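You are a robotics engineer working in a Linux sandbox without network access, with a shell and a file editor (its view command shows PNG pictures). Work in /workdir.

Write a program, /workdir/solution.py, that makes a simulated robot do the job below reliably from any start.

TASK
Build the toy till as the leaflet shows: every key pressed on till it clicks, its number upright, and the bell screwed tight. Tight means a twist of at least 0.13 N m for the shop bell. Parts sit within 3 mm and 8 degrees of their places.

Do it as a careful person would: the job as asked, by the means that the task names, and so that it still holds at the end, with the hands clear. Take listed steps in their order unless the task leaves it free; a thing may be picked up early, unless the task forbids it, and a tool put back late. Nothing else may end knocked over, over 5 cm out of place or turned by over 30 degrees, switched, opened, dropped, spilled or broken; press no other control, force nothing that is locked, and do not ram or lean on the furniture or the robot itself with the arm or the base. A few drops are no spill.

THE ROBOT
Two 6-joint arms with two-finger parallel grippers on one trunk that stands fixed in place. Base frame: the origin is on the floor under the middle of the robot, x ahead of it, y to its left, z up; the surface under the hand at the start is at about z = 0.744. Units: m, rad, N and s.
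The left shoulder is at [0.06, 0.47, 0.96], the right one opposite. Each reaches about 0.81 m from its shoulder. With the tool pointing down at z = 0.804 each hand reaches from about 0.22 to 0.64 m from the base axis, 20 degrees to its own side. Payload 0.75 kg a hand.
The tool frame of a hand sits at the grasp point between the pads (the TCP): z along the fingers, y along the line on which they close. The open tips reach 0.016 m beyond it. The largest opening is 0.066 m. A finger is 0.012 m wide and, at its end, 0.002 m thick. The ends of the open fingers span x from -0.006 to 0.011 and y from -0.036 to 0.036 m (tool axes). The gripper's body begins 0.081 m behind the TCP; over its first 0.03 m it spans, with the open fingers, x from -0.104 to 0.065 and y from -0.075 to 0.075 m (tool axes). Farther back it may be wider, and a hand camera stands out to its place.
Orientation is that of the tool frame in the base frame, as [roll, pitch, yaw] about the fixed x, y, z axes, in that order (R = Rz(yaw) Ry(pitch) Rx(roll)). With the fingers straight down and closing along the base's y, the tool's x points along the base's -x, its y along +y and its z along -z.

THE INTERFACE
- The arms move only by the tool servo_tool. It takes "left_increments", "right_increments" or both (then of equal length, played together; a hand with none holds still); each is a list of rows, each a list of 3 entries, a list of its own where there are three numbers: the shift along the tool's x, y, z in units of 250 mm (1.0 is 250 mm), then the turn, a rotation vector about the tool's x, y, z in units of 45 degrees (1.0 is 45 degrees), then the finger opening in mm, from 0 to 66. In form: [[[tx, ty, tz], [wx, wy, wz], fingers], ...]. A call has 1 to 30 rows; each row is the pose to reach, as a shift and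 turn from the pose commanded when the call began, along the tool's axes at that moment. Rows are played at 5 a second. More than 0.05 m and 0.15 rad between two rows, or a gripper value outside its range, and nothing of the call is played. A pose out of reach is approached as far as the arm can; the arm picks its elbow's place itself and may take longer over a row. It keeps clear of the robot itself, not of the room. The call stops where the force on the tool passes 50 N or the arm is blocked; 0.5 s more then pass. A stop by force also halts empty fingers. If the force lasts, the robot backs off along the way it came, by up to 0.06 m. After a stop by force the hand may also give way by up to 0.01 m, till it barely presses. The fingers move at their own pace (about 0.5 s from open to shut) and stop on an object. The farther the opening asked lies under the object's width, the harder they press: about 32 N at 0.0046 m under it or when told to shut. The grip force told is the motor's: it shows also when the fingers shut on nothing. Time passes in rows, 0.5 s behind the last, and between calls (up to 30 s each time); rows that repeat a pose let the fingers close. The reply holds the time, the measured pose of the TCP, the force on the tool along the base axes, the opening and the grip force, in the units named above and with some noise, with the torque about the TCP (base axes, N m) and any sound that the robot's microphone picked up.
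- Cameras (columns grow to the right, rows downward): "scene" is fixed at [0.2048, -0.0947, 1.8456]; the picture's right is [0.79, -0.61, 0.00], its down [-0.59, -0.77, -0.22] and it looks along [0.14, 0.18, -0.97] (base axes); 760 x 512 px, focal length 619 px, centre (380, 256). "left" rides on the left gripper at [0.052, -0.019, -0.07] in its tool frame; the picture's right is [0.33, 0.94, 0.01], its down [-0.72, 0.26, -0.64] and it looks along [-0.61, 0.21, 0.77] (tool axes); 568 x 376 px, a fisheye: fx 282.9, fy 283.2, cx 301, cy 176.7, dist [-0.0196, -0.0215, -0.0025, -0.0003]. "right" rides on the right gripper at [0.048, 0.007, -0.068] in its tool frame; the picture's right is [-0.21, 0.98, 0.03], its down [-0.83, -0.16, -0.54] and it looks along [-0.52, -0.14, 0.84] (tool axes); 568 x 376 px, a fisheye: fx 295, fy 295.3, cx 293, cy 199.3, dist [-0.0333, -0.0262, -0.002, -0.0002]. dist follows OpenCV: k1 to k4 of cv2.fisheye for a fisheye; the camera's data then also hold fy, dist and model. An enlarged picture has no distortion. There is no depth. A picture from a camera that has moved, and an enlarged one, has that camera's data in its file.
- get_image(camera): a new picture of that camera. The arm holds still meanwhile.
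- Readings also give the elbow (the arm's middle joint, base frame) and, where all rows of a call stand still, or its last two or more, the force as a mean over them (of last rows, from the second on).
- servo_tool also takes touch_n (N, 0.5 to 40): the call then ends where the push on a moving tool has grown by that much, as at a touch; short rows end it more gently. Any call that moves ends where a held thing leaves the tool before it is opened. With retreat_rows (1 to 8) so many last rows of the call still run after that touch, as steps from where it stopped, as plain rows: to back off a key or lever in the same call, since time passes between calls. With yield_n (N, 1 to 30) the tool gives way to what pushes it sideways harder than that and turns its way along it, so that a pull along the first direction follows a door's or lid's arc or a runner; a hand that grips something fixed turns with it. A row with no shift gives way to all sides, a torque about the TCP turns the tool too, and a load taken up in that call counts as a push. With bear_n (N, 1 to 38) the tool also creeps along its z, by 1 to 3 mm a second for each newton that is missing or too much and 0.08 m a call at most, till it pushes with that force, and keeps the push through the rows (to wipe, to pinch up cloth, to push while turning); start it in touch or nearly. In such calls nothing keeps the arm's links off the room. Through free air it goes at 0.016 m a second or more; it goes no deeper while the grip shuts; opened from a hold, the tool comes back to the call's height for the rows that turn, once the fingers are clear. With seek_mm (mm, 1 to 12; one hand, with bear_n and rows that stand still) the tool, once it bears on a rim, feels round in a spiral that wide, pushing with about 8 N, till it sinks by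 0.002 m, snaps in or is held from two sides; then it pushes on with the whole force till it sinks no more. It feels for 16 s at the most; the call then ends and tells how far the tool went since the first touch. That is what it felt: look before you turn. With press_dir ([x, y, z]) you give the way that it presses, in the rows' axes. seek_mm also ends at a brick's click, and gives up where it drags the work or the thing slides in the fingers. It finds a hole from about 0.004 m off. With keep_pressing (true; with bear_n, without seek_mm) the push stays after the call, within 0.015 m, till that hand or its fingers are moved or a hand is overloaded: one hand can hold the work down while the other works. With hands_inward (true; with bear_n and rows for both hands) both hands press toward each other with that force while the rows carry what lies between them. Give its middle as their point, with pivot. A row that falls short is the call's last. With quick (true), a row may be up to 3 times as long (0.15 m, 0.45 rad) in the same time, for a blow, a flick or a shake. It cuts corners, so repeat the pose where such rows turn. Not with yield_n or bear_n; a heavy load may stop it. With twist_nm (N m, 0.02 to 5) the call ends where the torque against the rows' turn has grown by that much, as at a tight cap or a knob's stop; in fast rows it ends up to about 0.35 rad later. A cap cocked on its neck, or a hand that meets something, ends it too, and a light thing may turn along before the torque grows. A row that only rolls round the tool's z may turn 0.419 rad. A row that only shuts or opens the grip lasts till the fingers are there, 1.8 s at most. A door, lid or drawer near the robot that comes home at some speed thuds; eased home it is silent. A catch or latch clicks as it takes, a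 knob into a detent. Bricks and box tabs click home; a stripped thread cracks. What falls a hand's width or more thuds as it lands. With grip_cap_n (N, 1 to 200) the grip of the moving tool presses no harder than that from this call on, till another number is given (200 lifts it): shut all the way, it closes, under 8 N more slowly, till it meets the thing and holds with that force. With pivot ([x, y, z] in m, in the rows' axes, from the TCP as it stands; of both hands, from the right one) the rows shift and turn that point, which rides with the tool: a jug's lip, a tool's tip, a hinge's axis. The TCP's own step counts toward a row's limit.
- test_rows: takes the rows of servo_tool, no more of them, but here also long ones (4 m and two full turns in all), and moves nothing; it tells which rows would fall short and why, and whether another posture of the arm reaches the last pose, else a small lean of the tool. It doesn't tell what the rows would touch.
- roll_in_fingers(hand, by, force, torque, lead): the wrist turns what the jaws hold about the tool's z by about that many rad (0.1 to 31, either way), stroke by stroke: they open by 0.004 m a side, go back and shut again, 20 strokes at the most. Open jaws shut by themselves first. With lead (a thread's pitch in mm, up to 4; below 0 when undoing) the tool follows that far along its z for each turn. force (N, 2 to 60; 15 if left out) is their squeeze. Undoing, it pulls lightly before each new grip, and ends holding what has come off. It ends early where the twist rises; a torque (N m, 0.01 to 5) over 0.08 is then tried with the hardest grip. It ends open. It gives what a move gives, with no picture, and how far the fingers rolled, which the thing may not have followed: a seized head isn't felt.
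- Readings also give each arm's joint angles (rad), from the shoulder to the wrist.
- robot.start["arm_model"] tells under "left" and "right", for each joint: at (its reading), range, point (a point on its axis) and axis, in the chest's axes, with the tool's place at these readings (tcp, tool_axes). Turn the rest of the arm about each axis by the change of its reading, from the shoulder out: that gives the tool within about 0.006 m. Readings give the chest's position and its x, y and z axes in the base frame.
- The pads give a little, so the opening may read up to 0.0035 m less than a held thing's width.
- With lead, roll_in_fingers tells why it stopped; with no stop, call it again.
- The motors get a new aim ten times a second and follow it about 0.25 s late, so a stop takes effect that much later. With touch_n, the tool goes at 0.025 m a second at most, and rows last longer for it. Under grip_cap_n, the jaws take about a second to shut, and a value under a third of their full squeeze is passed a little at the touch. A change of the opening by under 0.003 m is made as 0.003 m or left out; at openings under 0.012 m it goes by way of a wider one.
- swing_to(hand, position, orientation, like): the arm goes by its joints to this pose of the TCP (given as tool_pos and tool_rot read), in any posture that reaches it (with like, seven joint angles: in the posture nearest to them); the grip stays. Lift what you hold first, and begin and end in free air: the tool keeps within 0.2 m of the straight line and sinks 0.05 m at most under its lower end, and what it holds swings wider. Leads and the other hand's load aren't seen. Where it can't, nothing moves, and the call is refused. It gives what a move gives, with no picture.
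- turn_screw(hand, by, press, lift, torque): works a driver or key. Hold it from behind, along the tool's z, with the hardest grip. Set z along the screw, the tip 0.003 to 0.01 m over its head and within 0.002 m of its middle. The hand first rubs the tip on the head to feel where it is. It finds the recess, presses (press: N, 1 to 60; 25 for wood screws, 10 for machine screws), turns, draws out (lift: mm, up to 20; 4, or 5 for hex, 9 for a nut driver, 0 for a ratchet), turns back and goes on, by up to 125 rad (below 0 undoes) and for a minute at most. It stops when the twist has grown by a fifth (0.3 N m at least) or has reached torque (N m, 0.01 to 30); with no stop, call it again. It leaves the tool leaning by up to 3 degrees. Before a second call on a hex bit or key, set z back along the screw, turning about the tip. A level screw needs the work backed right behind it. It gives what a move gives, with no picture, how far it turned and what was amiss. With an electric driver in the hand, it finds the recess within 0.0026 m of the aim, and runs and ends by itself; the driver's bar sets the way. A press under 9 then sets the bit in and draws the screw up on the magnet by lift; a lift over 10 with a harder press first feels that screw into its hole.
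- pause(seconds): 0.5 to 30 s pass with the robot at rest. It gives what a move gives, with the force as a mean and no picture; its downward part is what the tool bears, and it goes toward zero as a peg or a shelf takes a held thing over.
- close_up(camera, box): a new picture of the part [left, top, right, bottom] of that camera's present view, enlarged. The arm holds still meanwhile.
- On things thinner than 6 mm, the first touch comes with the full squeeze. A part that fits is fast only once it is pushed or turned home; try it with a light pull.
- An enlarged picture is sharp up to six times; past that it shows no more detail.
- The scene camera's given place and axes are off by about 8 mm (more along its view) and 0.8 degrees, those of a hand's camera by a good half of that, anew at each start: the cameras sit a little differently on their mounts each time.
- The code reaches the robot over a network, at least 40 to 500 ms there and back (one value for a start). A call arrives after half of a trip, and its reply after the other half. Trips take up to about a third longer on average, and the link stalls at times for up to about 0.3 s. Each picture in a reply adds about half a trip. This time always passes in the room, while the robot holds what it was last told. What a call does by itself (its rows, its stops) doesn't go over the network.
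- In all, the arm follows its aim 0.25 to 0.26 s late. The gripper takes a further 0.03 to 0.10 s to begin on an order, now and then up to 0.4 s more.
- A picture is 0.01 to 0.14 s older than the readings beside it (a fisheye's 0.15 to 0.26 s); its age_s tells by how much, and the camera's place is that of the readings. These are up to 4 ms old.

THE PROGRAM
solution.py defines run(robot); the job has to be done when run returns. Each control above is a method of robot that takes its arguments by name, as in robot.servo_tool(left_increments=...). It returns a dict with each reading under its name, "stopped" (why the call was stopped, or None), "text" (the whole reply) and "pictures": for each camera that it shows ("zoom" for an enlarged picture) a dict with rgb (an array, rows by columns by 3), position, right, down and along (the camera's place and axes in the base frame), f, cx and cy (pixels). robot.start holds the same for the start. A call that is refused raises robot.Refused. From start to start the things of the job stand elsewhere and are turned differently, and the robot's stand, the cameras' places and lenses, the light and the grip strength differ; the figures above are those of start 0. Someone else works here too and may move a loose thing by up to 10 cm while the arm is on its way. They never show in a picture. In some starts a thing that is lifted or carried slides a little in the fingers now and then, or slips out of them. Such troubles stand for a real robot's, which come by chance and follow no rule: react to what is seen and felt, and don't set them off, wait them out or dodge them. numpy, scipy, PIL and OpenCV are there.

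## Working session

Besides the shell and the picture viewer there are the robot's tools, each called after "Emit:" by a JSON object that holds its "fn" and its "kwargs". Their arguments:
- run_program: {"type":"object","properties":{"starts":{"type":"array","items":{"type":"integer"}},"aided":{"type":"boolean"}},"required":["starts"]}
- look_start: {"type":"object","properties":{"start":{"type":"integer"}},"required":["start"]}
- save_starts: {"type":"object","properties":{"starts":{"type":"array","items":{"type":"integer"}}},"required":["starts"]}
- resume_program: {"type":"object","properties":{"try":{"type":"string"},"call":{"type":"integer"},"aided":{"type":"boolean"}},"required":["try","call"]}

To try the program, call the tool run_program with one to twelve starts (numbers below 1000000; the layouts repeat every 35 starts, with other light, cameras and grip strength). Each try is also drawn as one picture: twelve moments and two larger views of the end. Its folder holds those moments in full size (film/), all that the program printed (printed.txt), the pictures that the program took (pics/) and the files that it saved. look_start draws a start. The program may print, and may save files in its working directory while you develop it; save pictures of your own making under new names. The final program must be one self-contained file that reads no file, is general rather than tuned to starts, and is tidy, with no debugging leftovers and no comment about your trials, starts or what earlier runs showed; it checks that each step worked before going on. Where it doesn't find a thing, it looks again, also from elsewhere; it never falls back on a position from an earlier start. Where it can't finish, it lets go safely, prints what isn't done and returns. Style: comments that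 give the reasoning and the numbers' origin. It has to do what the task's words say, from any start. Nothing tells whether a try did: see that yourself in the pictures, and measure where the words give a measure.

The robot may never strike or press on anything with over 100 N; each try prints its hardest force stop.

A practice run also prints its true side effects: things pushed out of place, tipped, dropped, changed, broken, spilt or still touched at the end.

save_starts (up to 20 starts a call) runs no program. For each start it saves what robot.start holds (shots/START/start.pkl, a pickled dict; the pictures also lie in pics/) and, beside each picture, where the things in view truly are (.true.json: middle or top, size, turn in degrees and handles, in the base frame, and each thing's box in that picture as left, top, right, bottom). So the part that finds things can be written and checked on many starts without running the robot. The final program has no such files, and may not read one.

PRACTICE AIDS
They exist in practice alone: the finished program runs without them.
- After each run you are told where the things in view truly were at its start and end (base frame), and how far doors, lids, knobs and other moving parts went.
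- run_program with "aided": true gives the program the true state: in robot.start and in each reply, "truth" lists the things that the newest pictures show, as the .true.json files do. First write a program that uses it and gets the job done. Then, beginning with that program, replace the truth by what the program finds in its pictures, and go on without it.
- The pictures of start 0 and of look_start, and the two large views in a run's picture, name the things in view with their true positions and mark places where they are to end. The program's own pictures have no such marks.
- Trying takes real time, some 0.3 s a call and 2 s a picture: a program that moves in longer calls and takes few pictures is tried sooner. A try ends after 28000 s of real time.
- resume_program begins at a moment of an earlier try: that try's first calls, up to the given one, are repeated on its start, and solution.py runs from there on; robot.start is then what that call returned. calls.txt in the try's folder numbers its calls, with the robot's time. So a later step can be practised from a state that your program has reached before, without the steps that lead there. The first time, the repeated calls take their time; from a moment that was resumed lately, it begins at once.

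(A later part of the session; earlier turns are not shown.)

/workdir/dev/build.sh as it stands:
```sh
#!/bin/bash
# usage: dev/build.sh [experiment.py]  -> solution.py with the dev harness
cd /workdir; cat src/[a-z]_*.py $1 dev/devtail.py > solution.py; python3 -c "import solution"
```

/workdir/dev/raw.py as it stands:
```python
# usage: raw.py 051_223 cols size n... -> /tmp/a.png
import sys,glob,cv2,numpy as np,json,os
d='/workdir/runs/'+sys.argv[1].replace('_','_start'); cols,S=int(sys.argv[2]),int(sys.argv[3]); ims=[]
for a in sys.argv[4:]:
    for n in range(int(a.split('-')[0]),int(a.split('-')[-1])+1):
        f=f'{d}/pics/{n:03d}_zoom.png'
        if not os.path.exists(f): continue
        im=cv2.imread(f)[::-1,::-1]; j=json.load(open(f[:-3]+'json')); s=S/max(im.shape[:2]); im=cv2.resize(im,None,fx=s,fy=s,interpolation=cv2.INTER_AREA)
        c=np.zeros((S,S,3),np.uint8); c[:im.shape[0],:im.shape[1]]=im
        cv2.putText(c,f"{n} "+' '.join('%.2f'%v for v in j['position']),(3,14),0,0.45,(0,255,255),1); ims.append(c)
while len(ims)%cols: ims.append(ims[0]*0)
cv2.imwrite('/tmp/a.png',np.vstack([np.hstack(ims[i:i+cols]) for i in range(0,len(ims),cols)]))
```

View /tmp/a.png

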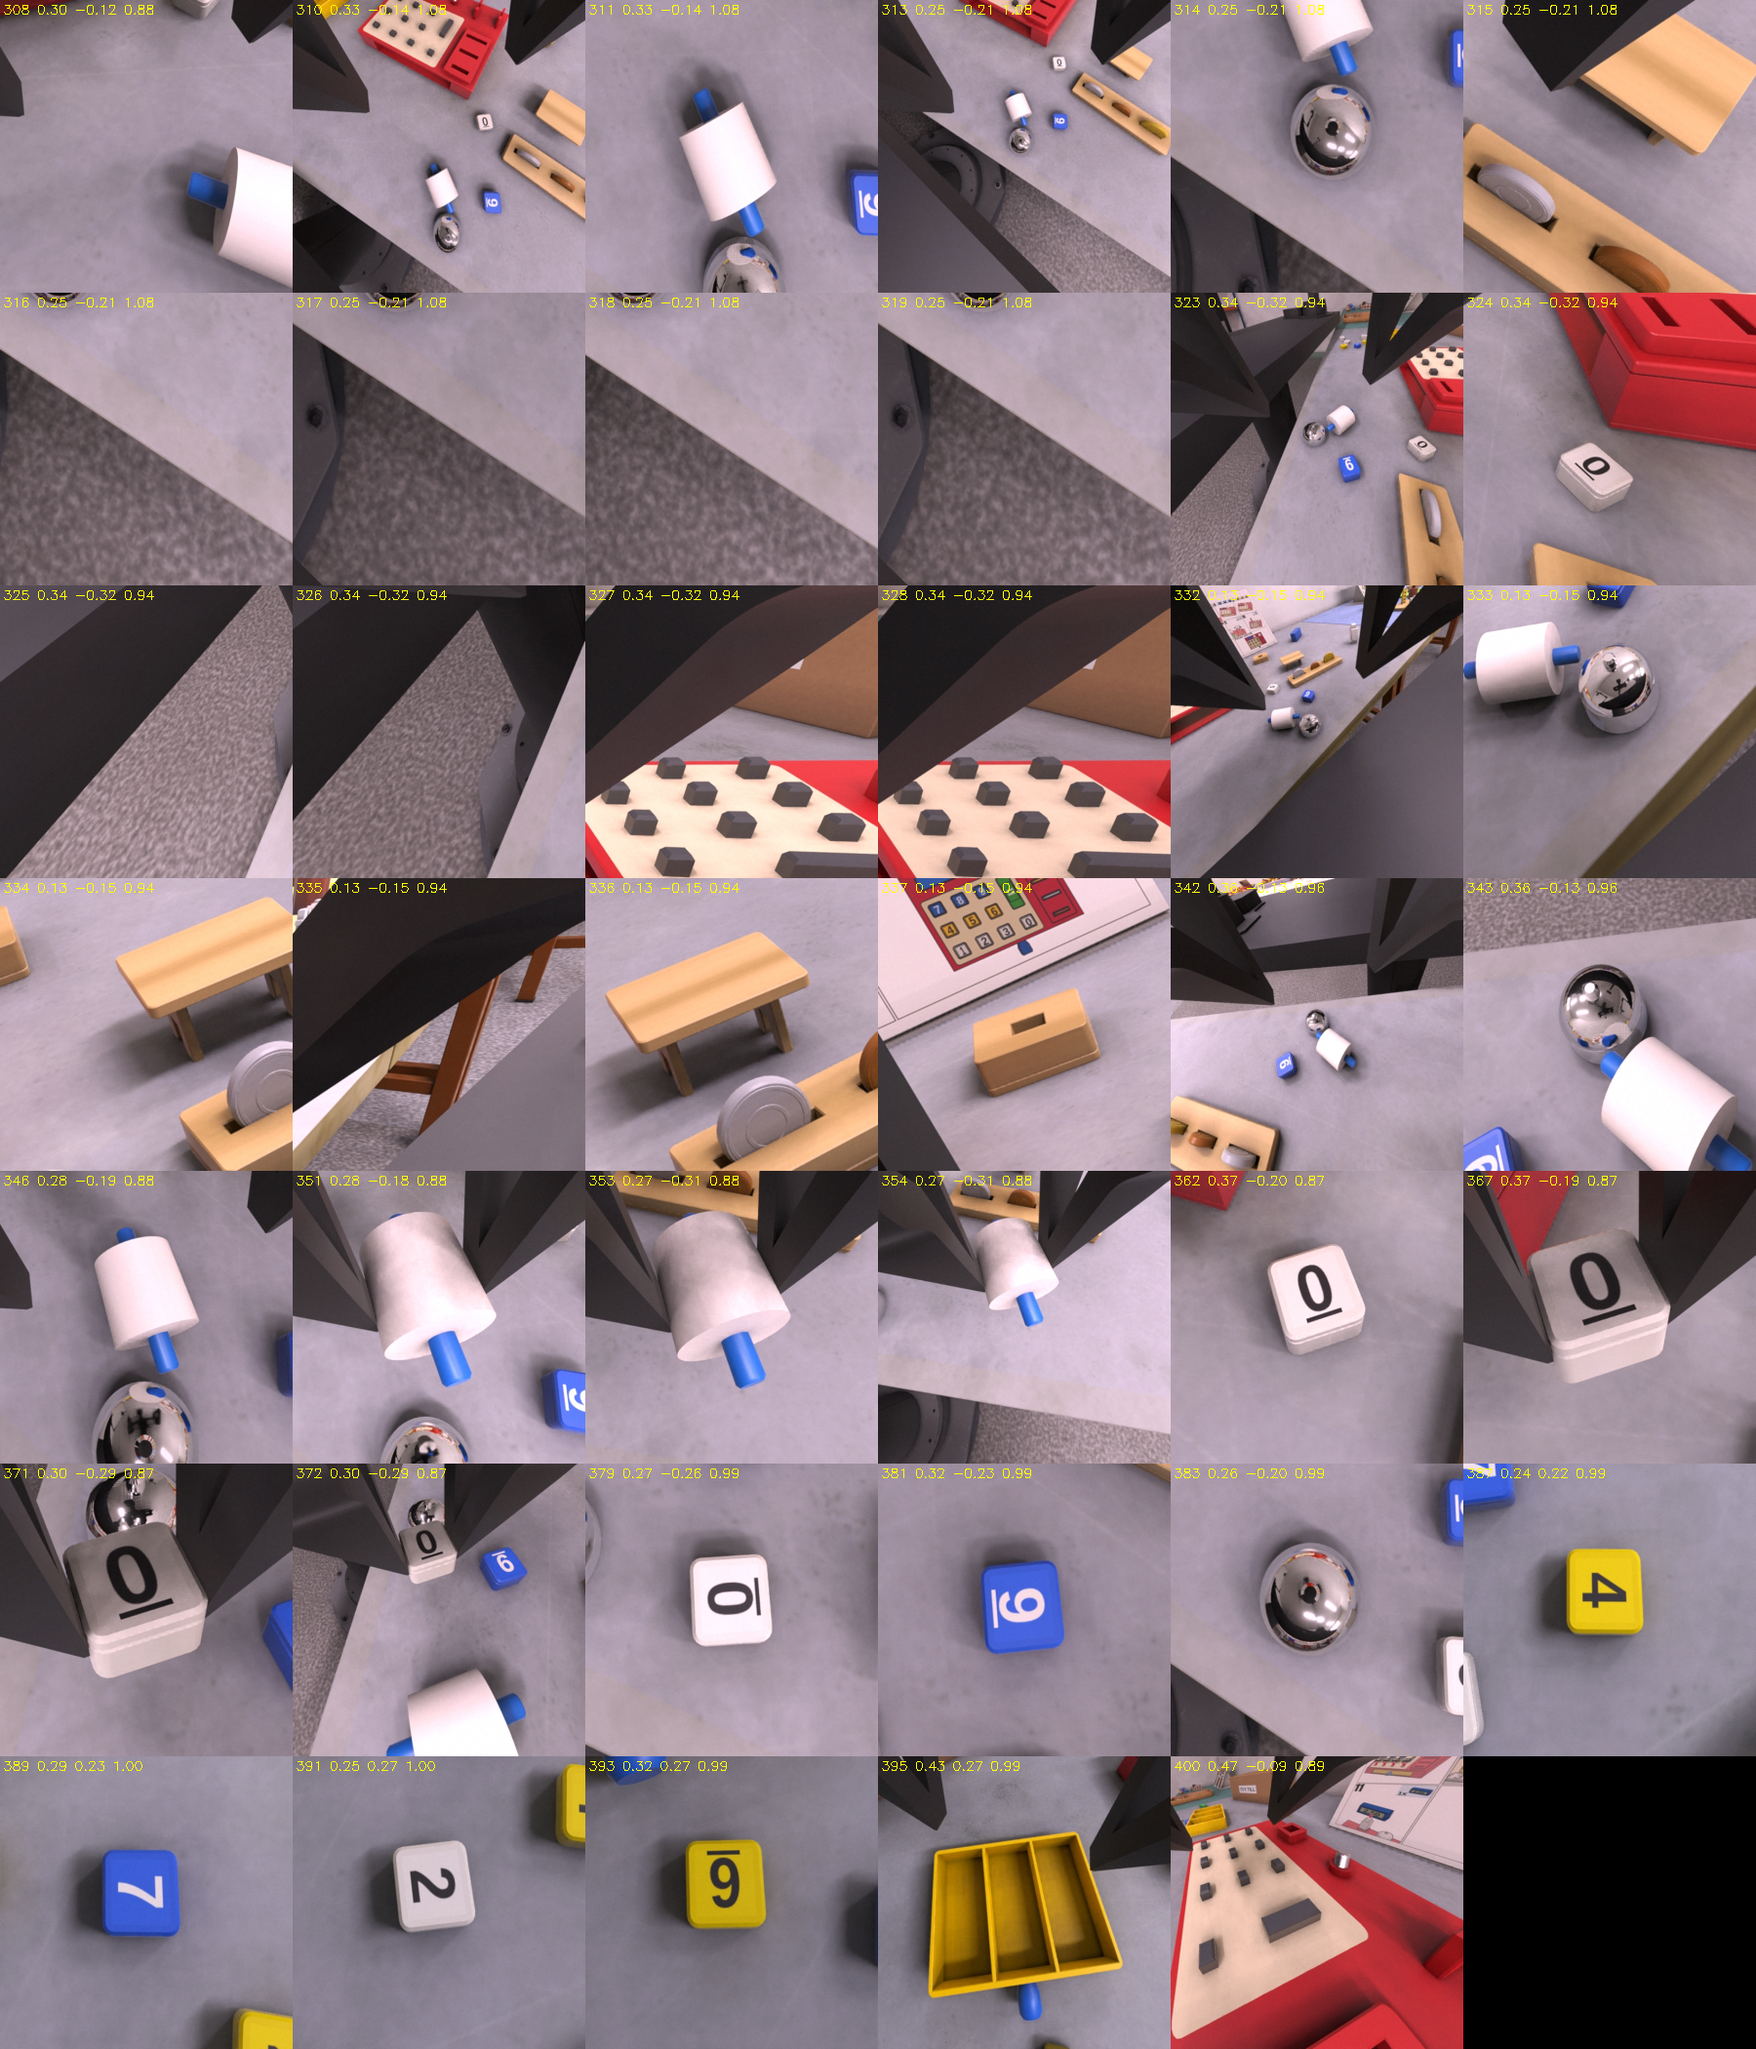

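```bash
cd /workdir; python3 dev/raw.py 055_228 5 320 444-495
```

```text
(no output)
```

View /tmp/a.png

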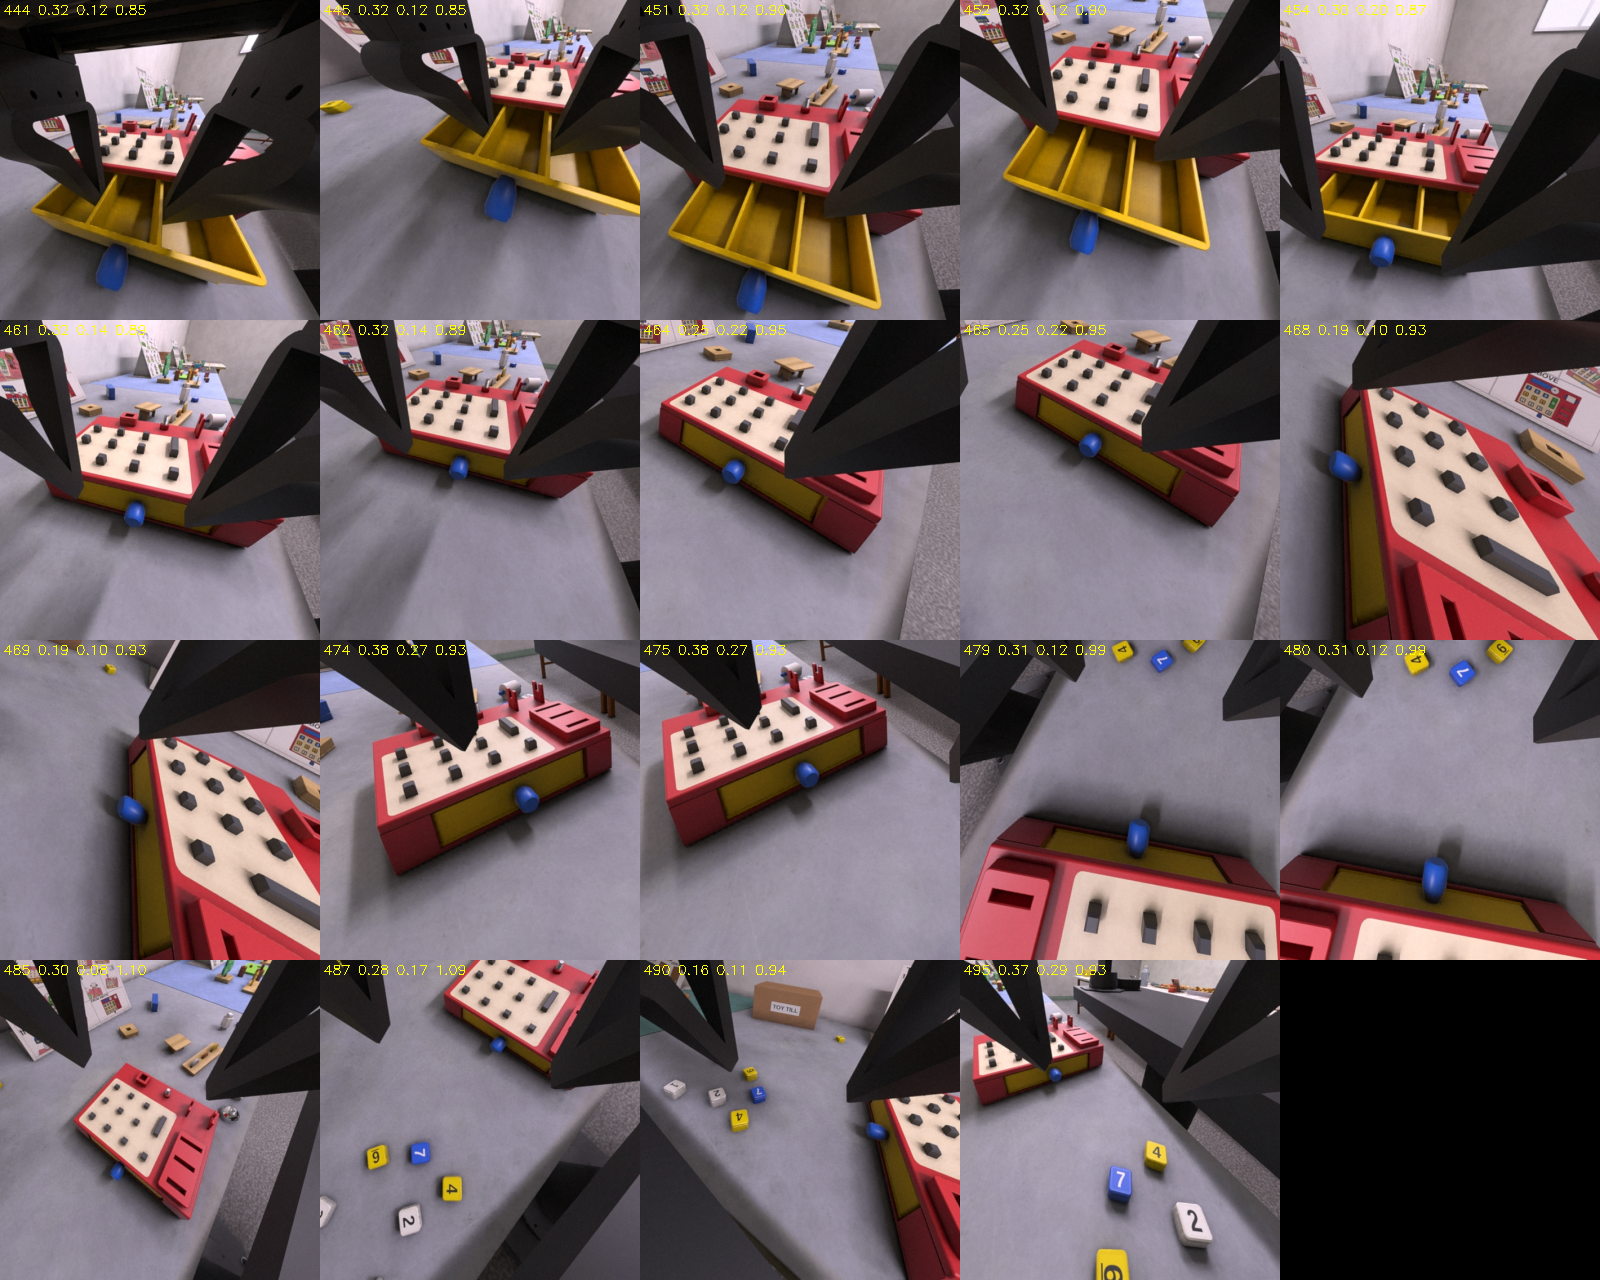

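```bash
cd /workdir; dev/build.sh; tail -5 solution.py
```

```text
    t0=_tm.time(); c0=_tm.process_time()
    _ST['start']={**robot.start,'pictures':{c:{**{k:v for k,v in p.items() if k!='rgb'},'shape':p['rgb'].shape} for c,p in robot.start['pictures'].items()}}
    try: _run(_Rec(robot))
    except Exception: note(_tb.format_exc()); print('EXC',_tb.format_exc()[-100:])
    import resource; print('real %.0f s, cpu %.0f s, %d MB'%(_tm.time()-t0,_tm.process_time()-c0,resource.getrusage(0).ru_maxrss/1024))
```

Emit:
{"fn": "run_program", "kwargs": {"starts": [228,231,232,220]}}

```text
start 228: the program ran to its end; ended at 1159 s after 893 calls; force stops 0; side effects: none; picture: runs/056_start228/film.png
truly, at the start (base frame, m): till body middle [0.509, -0.029, 0.777], turned -88.0 degrees; cash insert middle [0.438, 0.267, 0.755], turned -94.0 degrees; display post middle [0.427, -0.484, 0.771], turned 149.0 degrees; price display middle [0.693, -0.403, 0.758], turned 133.0 degrees; paper roll middle [0.349, -0.129, 0.754], turned 6.0 degrees; gold play coin middle [0.393, -0.344, 0.759], turned 87.0 degrees; silver play coin middle [0.398, -0.249, 0.757], turned 87.0 degrees; brown play coin middle [0.395, -0.298, 0.755], turned 87.0 degrees; number five key middle [0.673, 0.171, 0.745], turned 48.0 degrees; number seven key middle [0.353, 0.115, 0.745], turned -155.0 degrees; number two key middle [0.264, 0.257, 0.745], turned 157.0 degrees; number nine key middle [0.266, 0.099, 0.745], turned -179.0 degrees; number one key middle [0.233, 0.315, 0.745], turned -167.0 degrees; number zero key middle [0.412, -0.179, 0.745], turned -52.0 degrees; number eight key middle [0.343, -0.043, 0.745], turned 58.0 degrees; number three key middle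 [0.32, 0.049, 0.745], turned -18.0 degrees
truly, at the end (base frame, m): till body middle [0.372, -0.044, 0.777], turned -163.0 degrees; cash insert middle [0.363, -0.01, 0.761], turned -163.0 degrees; display post middle [0.427, -0.484, 0.771], turned 149.0 degrees; price display middle [0.693, -0.403, 0.758], turned 133.0 degrees; paper roll middle [0.313, -0.323, 0.754], turned 30.0 degrees; gold play coin middle [0.393, -0.344, 0.759], turned 87.0 degrees; silver play coin middle [0.398, -0.249, 0.757], turned 87.0 degrees; brown play coin middle [0.395, -0.298, 0.755], turned 87.0 degrees; number five key middle [0.673, 0.171, 0.745], turned 48.0 degrees; number seven key middle [0.308, 0.215, 0.745], turned 150.0 degrees; number two key middle [0.264, 0.257, 0.745], turned 157.0 degrees; number nine key middle [0.394, -0.546, 0.745], turned 151.0 degrees; number one key middle [0.233, 0.315, 0.745], turned -167.0 degrees; number zero key middle [0.343, -0.21, 0.745], turned -149.0 degrees; number eight key middle [0.319, -0.251, 0.745], turned 151.0 degrees; number three key middle [0.338, 0.327, 0.745], turned 121.0 degrees
the left arm was stopped: stopped in row 6 (left hand): the held thing left the tool; the commanded pose is now the measured one
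the drawer is not seen in its seat
the drawer is not to be found
the drawer is not to be found
the drawer is not to be found
the drawer is not to be found
the drawer is not to be found
Stopped: the drawer is not to be found. Not done: drawer, bell, key 7, key 8, key 9, key 4, key 5, key 6, key 1, key 2, key 3, key 0, key total, brown coin, silver coin, gold coin, roll, post, display
real 887 s, cpu 104 s, 424 MB

start 231: the program ran to its end; ended at 1382 s after 1047 calls; force stops 1, the hardest at 50 N; side effects: none; picture: runs/056_start231/film.png
truly, at the start (base frame, m): till body middle [0.57, 0.018, 0.773], turned 84.0 degrees; cash insert middle [0.591, 0.424, 0.749], turned 112.0 degrees; display post middle [0.414, -0.369, 0.767], turned 59.0 degrees; price display middle [0.589, -0.311, 0.753], turned 151.0 degrees; paper roll middle [0.345, 0.065, 0.748], turned 79.0 degrees; gold play coin middle [0.395, -0.158, 0.754], turned 99.0 degrees; silver play coin middle [0.412, -0.258, 0.751], turned 99.0 degrees; brown play coin middle [0.404, -0.209, 0.749], turned 99.0 degrees; number five key middle [0.327, 0.228, 0.739], turned 92.0 degrees; number seven key middle [0.439, 0.218, 0.739], turned -109.0 degrees; number two key middle [0.647, 0.184, 0.739], turned -35.0 degrees; number nine key middle [0.33, 0.134, 0.739], turned 104.0 degrees; number one key middle [0.403, 0.054, 0.739], turned 20.0 degrees; number zero key middle [0.415, 0.348, 0.739], turned 91.0 degrees; number eight key middle [0.673, 0.28, 0.739], turned -144.0 degrees; number three key middle [0.477, 0.201, 0.739], turned 154.0 degrees
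truly, at the end (base frame, m): till body middle [0.419, 0.022, 0.773], turned 179.0 degrees; cash insert middle [0.42, 0.06, 0.756], turned 179.0 degrees; display post middle [0.47, -0.043, 0.822], turned 89.0 degrees; price display middle [0.47, -0.043, 0.865], turned 179.0 degrees; paper roll middle [0.334, -0.032, 0.807], turned 0.0 degrees; gold play coin middle [0.331, 0.027, 0.804], turned 179.0 degrees; silver play coin middle [0.334, 0.06, 0.801], turned 179.0 degrees; brown play coin middle [0.333, 0.092, 0.799], turned -1.0 degrees; number five key middle [0.471, 0.045, 0.793], turned 180.0 degrees; number seven key middle [0.509, 0.005, 0.793], turned 179.0 degrees; number two key middle [0.471, 0.084, 0.793], turned 180.0 degrees; number nine key middle [0.431, 0.007, 0.793], turned 180.0 degrees; number one key middle [0.51, 0.083, 0.793], turned 179.0 degrees; number zero key middle [0.391, 0.085, 0.793], turned 179.0 degrees; number eight key middle [0.47, 0.006, 0.793], turned 179.0 degrees; number three key middle [0.433, 0.085, 0.793], turned 179.0 degrees
bell: tightened with 0.24 N m
The till is built.
real 1091 s, cpu 85 s, 534 MB

start 232: the program ran to its end; ended at 1487 s after 931 calls; force stops 0; side effects: none; picture: runs/056_start232/film.png
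truly, at the start (base frame, m): till body middle [0.454, -0.077, 0.777], turned -176.0 degrees; cash insert middle [0.513, 0.311, 0.757], turned 10.0 degrees; display post middle [0.205, -0.135, 0.772], turned -154.0 degrees; price display middle [0.451, -0.368, 0.76], turned 86.0 degrees; paper roll middle [0.259, -0.24, 0.756], turned 91.0 degrees; gold play coin middle [0.35, -0.413, 0.76], turned 94.0 degrees; silver play coin middle [0.344, -0.327, 0.759], turned 97.0 degrees; brown play coin middle [0.347, -0.371, 0.757], turned 94.0 degrees; number five key middle [0.262, 0.359, 0.748], turned 174.0 degrees; number seven key middle [0.257, 0.292, 0.748], turned 4.0 degrees; number two key middle [0.301, 0.055, 0.748], turned 64.0 degrees; number nine key middle [0.3, -0.106, 0.748], turned 45.0 degrees; number one key middle [0.28, 0.192, 0.748], turned 130.0 degrees; number zero key middle [0.525, 0.11, 0.748], turned -103.0 degrees; number eight key middle [0.262, -0.03, 0.748], turned 141.0 degrees; number three key middle [0.217, 0.133, 0.748], turned 79.0 degrees
truly, at the end (base frame, m): till body middle [0.394, -0.004, 0.777], turned 178.0 degrees; cash insert middle [0.396, 0.028, 0.762], turned 178.0 degrees; display post middle [0.436, -0.062, 0.819], turned 88.0 degrees; price display middle [0.436, -0.062, 0.856], turned 178.0 degrees; paper roll middle [0.32, -0.049, 0.806], turned 178.0 degrees; gold play coin middle [0.32, 0.002, 0.803], turned 177.0 degrees; silver play coin middle [0.321, 0.031, 0.801], turned 178.0 degrees; brown play coin middle [0.322, 0.058, 0.799], turned 178.0 degrees; number five key middle [0.439, 0.014, 0.795], turned 178.0 degrees; number seven key middle [0.471, -0.021, 0.795], turned 178.0 degrees; number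 two key middle [0.44, 0.047, 0.795], turned 177.0 degrees; number nine key middle [0.404, -0.018, 0.795], turned 178.0 degrees; number one key middle [0.474, 0.046, 0.795], turned 178.0 degrees; number zero key middle [0.372, 0.05, 0.795], turned 178.0 degrees; number eight key middle [0.438, -0.019, 0.795], turned 177.0 degrees; number three key middle [0.407, 0.049, 0.795], turned 178.0 degrees
the till is not seen where it was
bell: tightened with 0.23 N m
The till is built.
real 1121 s, cpu 74 s, 449 MB

start 220: the program ran to its end; ended at 1495 s after 1049 calls; force stops 0; side effects: none; picture: runs/056_start220/film.png
truly, at the start (base frame, m): till body middle [0.503, -0.028, 0.782], turned -98.0 degrees; cash insert middle [0.561, 0.382, 0.759], turned 179.0 degrees; display post middle [0.562, -0.427, 0.775], turned 77.0 degrees; price display middle [0.547, -0.326, 0.762], turned -90.0 degrees; paper roll middle [0.363, -0.199, 0.758], turned 59.0 degrees; gold play coin middle [0.447, -0.408, 0.763], turned 109.0 degrees; silver play coin middle [0.416, -0.317, 0.761], turned 109.0 degrees; brown play coin middle [0.432, -0.363, 0.759], turned 109.0 degrees; number five key middle [0.371, 0.174, 0.749], turned -80.0 degrees; number seven key middle [0.294, 0.268, 0.749], turned 107.0 degrees; number two key middle [0.3, 0.039, 0.749], turned -156.0 degrees; number nine key middle [0.351, -0.01, 0.749], turned -160.0 degrees; number one key middle [0.308, 0.425, 0.749], turned 26.0 degrees; number zero key middle [0.323, 0.138, 0.749], turned 89.0 degrees; number eight key middle [0.658, 0.085, 0.749], turned -166.0 degrees; number three key middle [0.339, -0.083, 0.749], turned -151.0 degrees
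truly, at the end (base frame, m): till body middle [0.392, -0.003, 0.782], turned -166.0 degrees; cash insert middle [0.385, 0.032, 0.765], turned -166.0 degrees; display post middle [0.455, -0.052, 0.828], turned 104.0 degrees; price display middle [0.455, -0.052, 0.869], turned -166.0 degrees; paper roll middle [0.326, -0.075, 0.813], turned 13.0 degrees; silver play coin middle [0.303, 0.011, 0.808], turned -167.0 degrees; brown play coin middle [0.297, 0.041, 0.806], turned 13.0 degrees; number five key middle [0.435, 0.03, 0.801], turned -167.0 degrees; number seven key middle [0.48, 0.003, 0.801], turned -167.0 degrees; number two key middle [0.426, 0.067, 0.801], turned -167.0 degrees; number nine key middle [0.408, -0.014, 0.801], turned -167.0 degrees; number one key middle [0.463, 0.075, 0.801], turned -167.0 degrees; number zero key middle [0.352, 0.049, 0.801], turned -166.0 degrees; number eight key middle [0.444, -0.006, 0.801], turned -167.0 degrees; number three key middle [0.39, 0.058, 0.801], turned -166.0 degrees; number six key middle [0.399, 0.022, 0.801], turned -166.0 degrees
bell: tightened with 0.25 N m
the fingers shut to 25.0 mm on the key 8
the key 8 doesn't go into its seat
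The till is built.
real 1153 s, cpu 80 s, 464 MB
```

```bash
cd /workdir; cat dev/n.sh; grep -n "proud\|calibrated\|TROUBLE" runs/056_start228/notes.txt | head -20 | cut -c1-220; cat src/c_vision.py
```

```text
#!/bin/bash
# dev/n.sh RUN [lo hi] : with a range all notes, else a digest
for f in /workdir/runs/${1/_/_start}*/notes.txt; do
[ -n "$2" ] && [[ $f != */${1/_/_start}/* ]] && continue
if [ -n "$2" ]; then awk -v a=$2 -v b=$3 '{n=substr($1,2)+0; if(n>=a&&n<=b)print}' $f | grep -v -e judge -e CHECKP | cut -c1-200 | sed 's/ [0-9]*s / /; s/-0 /0 /g'
else echo "== $(basename $(dirname $f))"; python3 /workdir/dev/digest.py $f; fi; done
1:#54 60s calibrated [7 7] 1 1.1 <515.1 -33.5 738.0 y-88.8 t0.0> [[-19.4 10.6 -14 29.4 -31.6 29.9] [-28.3 -5.6 2.2 55.9 -3.6 -20.8]]
330:#446 503s TROUBLE the left arm was stopped: stopped in row 6 (left hand): the held thing left the tool; the commanded pose is now the measured one 
379:#508 576s proud drawer 0.82 <-0.3 -67.0 0.0 y0.3 t0.8>
383:#518 592s proud drawer 0.69 <-0.3 -0.6 -0.1 y-0.7 t0.6>
385:#521 595s proud drawer 0.69 <0.1 -2.1 -0.1 y-0.8 t1.2>
387:#525 600s proud drawer 0.59 <-0.6 -0.7 0.0 y-0.3 t0.3>
389:#530 606s proud drawer 0.69 <-0.7 -3.2 -0.1 y-0.4 t1.6>
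391:#535 613s proud drawer 0.63 <-0.6 -0.1 -0.0 y-0.1 t0.6>
392:#535 613s TROUBLE the drawer is not seen in its seat 
395:#603 719s TROUBLE the drawer is not to be found 
399:#659 804s TROUBLE the drawer is not to be found 
402:#719 894s TROUBLE the drawer is not to be found 
406:#775 980s TROUBLE the drawer is not to be found 
409:#835 1070s TROUBLE the drawer is not to be found 
413:#891 1155s TROUBLE the drawer is not to be found 


# ---------------------------------------------------------------- fitting shapes to pictures

class Picture:
    """An enlarged (so undistorted) picture, with the best estimate of its camera's pose."""

    def __init__(self, data, camera_pose, fingers=()):
        self.rgb, self.pose, self.fingers = data["rgb"], camera_pose, list(fingers)
        self.f, self.centre = data["f"], np.array([data["cx"], data["cy"]]) - 0.5
        self.size = np.array(self.rgb.shape[1::-1])
        # In logarithms, light and colour cast drop out of the step across an edge.
        self.log = np.log(cv2.GaussianBlur(self.rgb.astype(np.float32), (0, 0), 0.7) + 12)
        self.blurs = {}

    def blurred(self, sigma):
        if sigma not in self.blurs:
            self.blurs[sigma] = cv2.GaussianBlur(self.log, (0, 0), sigma)
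        return self.blurs[sigma]

    def forget(self):
        """Drops the image and keeps its geometry."""
        self.rgb = self.log = self.blurs = None

    def pixels(self, points):
        """Pixels of points given in the camera's frame."""
        return points[..., :2] / np.maximum(points[..., 2:], MM) * self.f + self.centre

    def rays(self, pixels):
        flat = (pixels - self.centre) / self.f
        return np.concatenate([flat, np.ones_like(flat[..., :1])], -1)

    def inside(self, pixels, margin=0):
        return np.all((pixels >= margin) & (pixels <= self.size - 1 - margin), -1)


def sample(image, pixels):
    flat = pixels.reshape(pixels.shape[0], -1, 2).astype(np.float32)
    out = cv2.remap(image, flat, None, cv2.INTER_LINEAR, borderMode=cv2.BORDER_REPLICATE)
    return out.reshape(pixels.shape[:-1] + image.shape[2:])


def first_hits(rays, bodies):
    """Depth and number of the first solid on each camera ray; bodies are (solids, pose)."""
    depth, which, count = np.full(len(rays), np.inf), np.full(len(rays), -1), 0
    for solids, T in bodies:
        origin, ways = inv(T)[:3, 3], rays @ T[:3, :3]
        along = unit(ways)
        for solid in solids:
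            to = solid.middle - origin
            near = np.flatnonzero(to @ to - (along @ to) ** 2 < solid.radius ** 2)
            if len(near):
                rate = ways[near] @ solid.planes[:, :3].T + 1e-15
                t = -(solid.planes[:, :3] @ origin + solid.planes[:, 3]) / rate
                enter, leave = np.where(rate < 0, t, 0).max(1), np.where(rate > 0, t, np.inf).min(1)
                hit = (enter < leave) & (enter < depth[near])
                depth[near[hit]], which[near[hit]] = enter[hit], count
            count += 1
    return depth, which


def before_camera(points, T):
    """The corners of a convex solid at pose T, cut off 1 cm before the camera."""
    depth = apply(T, points)[:, 2] - 0.01
    front, back = depth > 0, depth <= 0
    share = depth[front, None] / (depth[front, None] - depth[back])
    cuts = points[front, None] + share[..., None] * (points[back] - points[front, None])
    return np.vstack([points[front], cuts.reshape(-1, 3)])


def outline(pic, body, others, spacing):
    """Points on the visible outlines of a body's solids: model points, picture normals, owners."""
    solids, T = body
    points, normals, owners = [np.zeros((0, 3))], [np.zeros((0, 2))], [np.zeros(0, int)]
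    for k, solid in enumerate(solids):
        model = before_camera(solid.points, T)
        if solid.look is None or len(model) < 4:
            continue
        corners = apply(T, model)
        px = pic.pixels(corners)
        a = cv2.convexHull(px.astype(np.float32), returnPoints=False)[:, 0]
        b = np.roll(a, -1)
        length = norm(px[b] - px[a]) + 1e-9
        ends = np.cumsum(length)
        at = np.arange(spacing / 2, min(ends[-1], 4000 * spacing), spacing)
        side = np.searchsorted(ends, at)
        a, b, share = a[side], b[side], 1 - (ends[side] - at) / length[side]
        share = share * corners[a, 2] / (share * corners[a, 2] + (1 - share) * corners[b, 2])
        points.append(model[a] + share[:, None] * (model[b] - model[a]))
        normals.append((px[b] - px[a])[:, ::-1] * [1, -1] / length[side, None])
        owners.append(np.full(len(at), k))
    points, normals, owners = np.vstack(points), np.vstack(normals), np.concatenate(owners)
    keep = pic.inside(pic.pixels(apply(T, points)), 4)
    points, normals, owners = points[keep], normals[keep], owners[keep]
    seen = apply(T, points)
    px, n = pic.pixels(seen), len(points)
    bodies = [body] + list(others)
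    depth, which = first_hits(pic.rays(np.vstack([px - 1.5 * normals, px + 3 * normals])), bodies)
    looks = np.array([s.look or "" for b in bodies for s in b[0]] + ["behind"])
    # An edge counts where its own colour lies inside, and outside another one that is no nearer.
    keep = (looks[which[:n]] == looks[owners]) & (looks[which[n:]] != looks[owners])
    keep &= depth[n:] > seen[:, 2] * (1 - 12 / pic.f) - MM
    keep &= np.array([s.edges for s in solids])[owners]
    return points[keep], normals[keep], owners[keep]


def edge_strength(step, weights):
    """How well colour steps (inside less outside) suit each point's look; 1 is a clear edge."""
    shape = (len(weights),) + (1,) * (step.ndim - 2)
    signed = np.sum(step * weights[:, :3].reshape(*shape, 3), -1)
    return signed + weights[:, 3].reshape(shape) * norm(step)


def best_shift(pic, px, normals, weights, reach):
    """The shift of the whole outline, up to reach pixels, that puts it on the clearest edges."""
    some = slice(None, None, max(1, len(px) // 160))
    px, normals, weights = px[some], normals[some], weights[some]
    grain = max(reach / 14, 1.5)
    log = pic.blurred(0.75 * 1.5 ** round(np.log(grain / 1.5) / np.log(1.5)))
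    line = np.arange(-round(reach / grain), round(reach / grain) + 1) * grain
    shifts = np.stack(np.meshgrid(line, line), -1).reshape(-1, 2)
    at, side = px[:, None] + shifts, grain * normals[:, None]
    strength = edge_strength(sample(log, at - side) - sample(log, at + side), weights)
    score = np.mean(np.clip(strength, -0.5, 1.5) * pic.inside(at), 0)
    score *= 1 - 0.15 * (norm(shifts) / reach) ** 2
    return shifts[score.argmax()], grain, score.max()


def edge_peaks(pic, px, normals, weights, reach):
    """Offsets and strengths of the edges met along each normal, within reach pixels."""
    line = np.arange(-reach - 3, reach + 4)
    at = px[:, None] + line[:, None] * normals[:, None]
    along = normals[:, None, ::-1] * [-1, 1]
    profile = sum(sample(pic.log, at + k * along) for k in (-1.5, 0, 1.5)) / 3
    step = (profile[:, :-4] + profile[:, 1:-3] - profile[:, 3:-1] - profile[:, 4:]) / 2
    strength = edge_strength(step, weights)
    a, b, c = strength[:, :-2], strength[:, 1:-1], strength[:, 2:]
    peak = (b >= a) & (b > c) & (b > 0.35) & pic.inside(at[:, 3:-3], 2)
    offsets = line[3:-3] + np.clip(0.5 * (a - c) / np.minimum(a - 2 * b + c, -1e-9), -0.5, 0.5)
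    return offsets, np.where(peak, np.minimum(b, 1.5), 0)


class Fit:
    """A shape's pose in the camera's frame, the share of its outline found, and how sure the pose is."""

    def __init__(self, T, share=0.0, information=np.zeros((6, 6))):
        self.T, self.share, self.information = T, share, information


def belief(spread, axes=np.eye(3)):
    """A prior from standard deviations of shift and turn in a frame in which the shape has these axes."""
    both = np.kron(np.eye(2), axes[:3, :3])
    return both.T @ np.diag(1 / np.square(spread)) @ both


def fit_shape(pic, solids, guess, prior, reach, others=(), slack=0.25 * MM):
    """Moves the guessed pose till the shape's outlines lie on the picture's edges.

    prior: how sure the guess is (inverse covariance of shift and turn in the shape's axes);
    reach: how far off the guess may be, across the view; others: bodies that may hide it.
    """
    T = guess
    spacing = np.clip(len(outline(pic, (solids, T), others, 6)[0]) / 6, 2, 6)          # in pixels; closer on a small outline
    points, normals, owners = outline(pic, (solids, T), others, spacing)
    if len(points) < 12:
        return Fit(guess)
    looks = np.array([LOOKS.get(s.look, (0, 0, 0, 0)) for s in solids])
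    seen = apply(T, points)
    per_m = pic.f / np.median(seen[:, 2])
    fine = max(slack * per_m, 0.7)
    shift, grain, _ = best_shift(pic, pic.pixels(seen), normals, looks[owners], reach * per_m)
    T = shifted(T, np.r_[shift / per_m, 0])
    wide = max(2.5 * grain, 4 * fine)
    for widths in ([wide, wide, wide * 0.7], np.geomspace(wide * 0.6, 1.5 * fine, 4), [1.5 * fine, fine, fine]):
        points, normals, owners = outline(pic, (solids, T), others, spacing)
        if len(points) < 12:
            return Fit(guess)
        start = pic.pixels(apply(T, points))
        offsets, strengths = edge_peaks(pic, start, normals, looks[owners], int(2.5 * widths[0]) + 1)
        rows = np.arange(len(points))
        for width in widths:
            seen = apply(T, points)
            misses = offsets - np.sum((pic.pixels(seen) - start) * normals, 1)[:, None]
            merit = strengths * np.exp(-0.5 * (misses / (1.5 * width)) ** 2)
            best = merit.argmax(1)
            miss, weight = misses[rows, best], np.minimum(merit[rows, best], 1)
            slope = np.c_[normals, -np.sum(normals * seen[:, :2], 1) / seen[:, 2]] * pic.f / seen[:, 2:]
            slope = slope @ T[:3, :3]
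            J = np.c_[slope, np.cross(points, slope)]
            # Neighbouring points err alike, so about four of them count as one reading.
            Jw = J * (weight / (4 * width * fine))[:, None]
            information = Jw.T @ J
            T = nudge(T, np.linalg.solve(information + prior, Jw.T @ miss + prior @ step_to(T, guess)))
    good = (strengths[rows, best] > 0) & (np.abs(miss) < 2 * fine)
    return Fit(T, good.mean(), information)
```

```bash
cd /workdir; for p in drawer bell roll post display brown silver gold total 7 4 1; do echo -n "$p: "; grep -h "proud $p " runs/0[45]*/notes.txt | awk '{print $5}' | sort -n | awk '{a[NR]=$1} END{print NR, "min",a[1],"p2",a[int(NR*.02)+1],"p5",a[int(NR*.05)+1],"p10",a[int(NR*.1)+1],"p25",a[int(NR*.25)+1],"med",a[int(NR*.5)+1]}'; done; sed -n 379,391p runs/056_start228/notes.txt | cut -c1-200; cat dev/show.py; cat dev/devtail.py
```

```text
drawer: 192 min 0.54 p2 0.57 p5 0.6 p10 0.68 p25 0.74 med 0.79
bell: 475 min 0.89 p2 0.91 p5 0.92 p10 0.93 p25 0.96 med 0.99
roll: 107 min 0.97 p2 0.98 p5 0.98 p10 0.99 p25 1 med 1
post: 102 min 0.93 p2 0.98 p5 0.99 p10 1 p25 1 med 1
display: 107 min 0.84 p2 0.9 p5 0.92 p10 0.93 p25 0.99 med 1
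brown: 104 min 0.93 p2 0.96 p5 0.98 p10 1 p25 1 med 1
silver: 111 min 1 p2 1 p5 1 p10 1 p25 1 med 1
gold: 113 min 0.98 p2 0.98 p5 0.99 p10 1 p25 1 med 1
total: 57 min 0.51 p2 0.58 p5 0.6 p10 0.71 p25 0.81 med 0.84
7: 52 min 0.74 p2 0.76 p5 0.79 p10 0.84 p25 0.94 med 0.99
4: 56 min 0.5 p2 0.58 p5 0.67 p10 0.73 p25 0.84 med 0.94
1: 52 min 0.94 p2 0.95 p5 0.96 p10 0.99 p25 1 med 1
#508 576s proud drawer 0.82 <-0.3 -67.0 0.0 y0.3 t0.8>
#508 576s poke left 1.6 <0.0 -79.0 28.3 y-90.0 t180.0>
#510 580s see_till 0.96 [-0.16 -0.49 0.43 -0.56 0.14 1.8]
#517 592s see_till 0.97 [-0.2 4.2 -0.59 0.35 -0.16 -9.7]
#518 592s proud drawer 0.69 <-0.3 -0.6 -0.1 y-0.7 t0.6>
#520 595s see_till 0.98 [-0.58 0.11 2.1 -1.3 2.2 1]
#521 595s proud drawer 0.69 <0.1 -2.1 -0.1 y-0.8 t1.2>
#524 600s see_till 0.97 [1.3 -0.58 -1.1 -6.5 0.68 -0.21]
#525 600s proud drawer 0.59 <-0.6 -0.7 0.0 y-0.3 t0.3>
#529 606s see_till 0.94 [-1.5 1.9 1.8 11.6 -4.3 0.34]
#530 606s proud drawer 0.69 <-0.7 -3.2 -0.1 y-0.4 t1.6>
#534 613s see_till 0.98 [0.73 -1.5 -1.1 -11.1 0.26 -2.2]
#535 613s proud drawer 0.63 <-0.6 -0.1 -0.0 y-0.1 t0.6>
# usage: show.py RUN cols scale n1 n2 a-b ... : looks with their last fits per shape -> /tmp/a.png
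exec(open('/workdir/dev/common.py').read())
run,cols,sc=sys.argv[1],int(sys.argv[2]),float(sys.argv[3]); want=[]
run=[r.split('/')[-1] for r in sorted(glob.glob('/workdir/runs/'+run.replace('_','_start')))][0]
for a in sys.argv[4:]: want+=list(range(int(a.split('-')[0]),int(a.split('-')[-1])+1))
try: F=stream(f'/workdir/runs/{run}/fits.pkl')
except FileNotFoundError: F=[]
out=[]
for p in looks(run,min(want),max(want)):
    if p.n not in want: continue
    im=p.rgb.copy(); G={}
    for f in F:
        if f[0]==p.n and (f[1] not in G or f[2]>=G[f[1]][2]-0.1): G[f[1]]=f
    for f in G.values():
        for u,k in zip(f[4].astype(float),f[5]): cv2.circle(im,(int(round(u[0]*8)),int(round(u[1]*8))),8,(0,255,0) if k else (255,0,255),-1,cv2.LINE_AA,3)
    im=np.ascontiguousarray(im[::-1,::-1]); cv2.putText(im,'#%d '%p.n+' '.join('%.2f'%f[2] for f in G.values()),(5,25),0,0.8,(255,255,0),2); out.append(im)
mont(out,cols,scale=sc)

# ======== development harness (never part of the final program)
import pickle as _pk, time as _tm, os as _os, traceback as _tb
_ST={'n':0,'t':0,'fits':0}
def _fmt(v):
    if isinstance(v,np.ndarray) and v.shape==(4,4): return '<%.1f %.1f %.1f y%.1f t%.1f>'%(*(v[:3,3]*1e3),yaw_of(v)/DEG if v[2,2]>-0.5 else np.arctan2(v[1,0],v[0,0])/DEG,np.arccos(np.clip(v[2,2],-1,1))/DEG)
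    if isinstance(v,(np.ndarray,list,tuple)): return '['+' '.join(_fmt(x) for x in v)+']'
    if isinstance(v,(float,np.floating)): return '%.3g'%v if abs(v)>=10 else '%.2g'%round(v,2)
    return str(v)
def note(*a):
    with open('notes.txt','a') as f: print('#%d %.0fs'%(_ST['n'],_ST['t']),*[_fmt(v) for v in a],file=f)
class _Rec:
    def __init__(s,r): s._r=r; s.start=r.start; s.Refused=r.Refused
    def __getattr__(s,name):
        def call(**k):
            r=getattr(s._r,name)(**k); _ST['n']+=1; _ST['t']=r.get('t',_ST['t'])
            with open('calls.pkl','ab') as f: _pk.dump((_ST['n'],name,k,{a:b for a,b in r.items() if a!='pictures'}),f)
            extra=[l for l in r['text'].split('\n') if not l.startswith(('t:','left_','right_','chest','left joints','right joints','stops so far'))]
            if name not in('close_up','get_image','test_rows') and (extra or r['stopped']): note('  REPLY',name,extra)
            return r
        return call
_look=Arm.look
def _look2(self,points):
    pic=_look(self,points); pic.n=_ST['n']
    d={k:v for k,v in pic.__dict__.items() if k in('pose','f','centre','n')}
    d.update(hand=self.hand,q=self.q,gap=self.gap,mount=self.chain.mount,file=max((f for f in _os.listdir('pics') if f.endswith('zoom.png')),key=lambda f:int(f.split('_')[0])) if _os.path.isdir('pics') and any(f.endswith('zoom.png') for f in _os.listdir('pics')) else None)
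    if d['file'] is None: d['png']=cv2.imencode('.png',pic.rgb)[1]
    with open('looks.pkl','ab') as f: _pk.dump(d,f)
    return pic
Arm.look=_look2
_fit=fit_shape; _outline=outline
def outline(*a):
    r=_outline(*a); _ST['outline']=r[0]; return r
def fit_shape(pic,solids,*a,**k):
    fit=_fit(pic,solids,*a,**k)
    if fit.share and hasattr(pic,'n'):
        pts=_ST['outline']
        with open('fits.pkl','ab') as f: _pk.dump((pic.n,len(solids),fit.share,fit.T,pic.pixels(apply(fit.T,pts)).astype(np.float16),np.ones(len(pts),bool)),f)
    return fit
def _state(cell):
    return dict(cell={k:v for k,v in cell.__dict__.items() if k not in('robot','arms','parts')},start=_ST['start'],
        arms={h:({k:(v.name if k=='part' and v else v) for k,v in a.__dict__.items() if k not in('robot','chain','reply','other')},a.chain.__dict__) for h,a in cell.arms.items()},
        parts={n:{**{k:getattr(p,k) for k in('pose','score','clicked','done')},'on':p.on and p.on.name} for n,p in cell.parts.items()})
def checkpoint(cell,tag):
    import zlib
    _os.makedirs('cp',exist_ok=True); open('cp/%d.pkl'%_ST['n'],'wb').write(zlib.compress(_pk.dumps(_state(cell)),1)); note('CHECKPOINT',tag)
def restore(cls,robot,path):
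    import zlib
    d=_pk.loads(zlib.decompress(open(path,'rb').read())); st=d['start']; now=robot.start; robot.start=_ST['start']=st
    for p in st['pictures'].values(): p['rgb']=np.zeros(p['shape'],np.uint8)
    c=cls(robot); c.__dict__.update(d['cell']); c.parts=kit(c.scale); _ST['n']=int(path.split('/')[-1][:-4])
    if c.towers is None:
        lab=cv2.connectedComponents(np.uint8(c.clutter>c.table+MM))[1]; size=np.sqrt(np.bincount(lab.ravel()))[lab]*CELL
        c.towers=cv2.dilate(np.float32(c.table+0.28*(c.clutter>c.table+0.1)*(size>0.12)),disc(0.012))
    for n,v in d['parts'].items(): c.parts[n].__dict__.update(v); c.parts[n].on=c.parts.get(v.get('on'))
    for h,(a,ch) in d['arms'].items():
        c.arms[h].__dict__.update(a); c.arms[h].chain.__dict__.update(ch); c.arms[h].part=c.parts.get(a['part'])
        if a['habit'].shape[1]==2: c.arms[h].habit=np.pad(a['habit'],((0,0),(0,1))); c.arms[h].doubt=np.pad(a['doubt'],((0,0),(0,1),(0,1)))
    for p in st['pictures'].values(): del p['rgb']
    if 'left_tool_pos' in now:
        for a in c.arms.values(): a.read(now)
    return c
_run=run
def run(robot):
    t0=_tm.time(); c0=_tm.process_time()
    _ST['start']={**robot.start,'pictures':{c:{**{k:v for k,v in p.items() if k!='rgb'},'shape':p['rgb'].shape} for c,p in robot.start['pictures'].items()}}
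    try: _run(_Rec(robot))
    except Exception: note(_tb.format_exc()); print('EXC',_tb.format_exc()[-100:])
    import resource; print('real %.0f s, cpu %.0f s, %d MB'%(_tm.time()-t0,_tm.process_time()-c0,resource.getrusage(0).ru_maxrss/1024))
```

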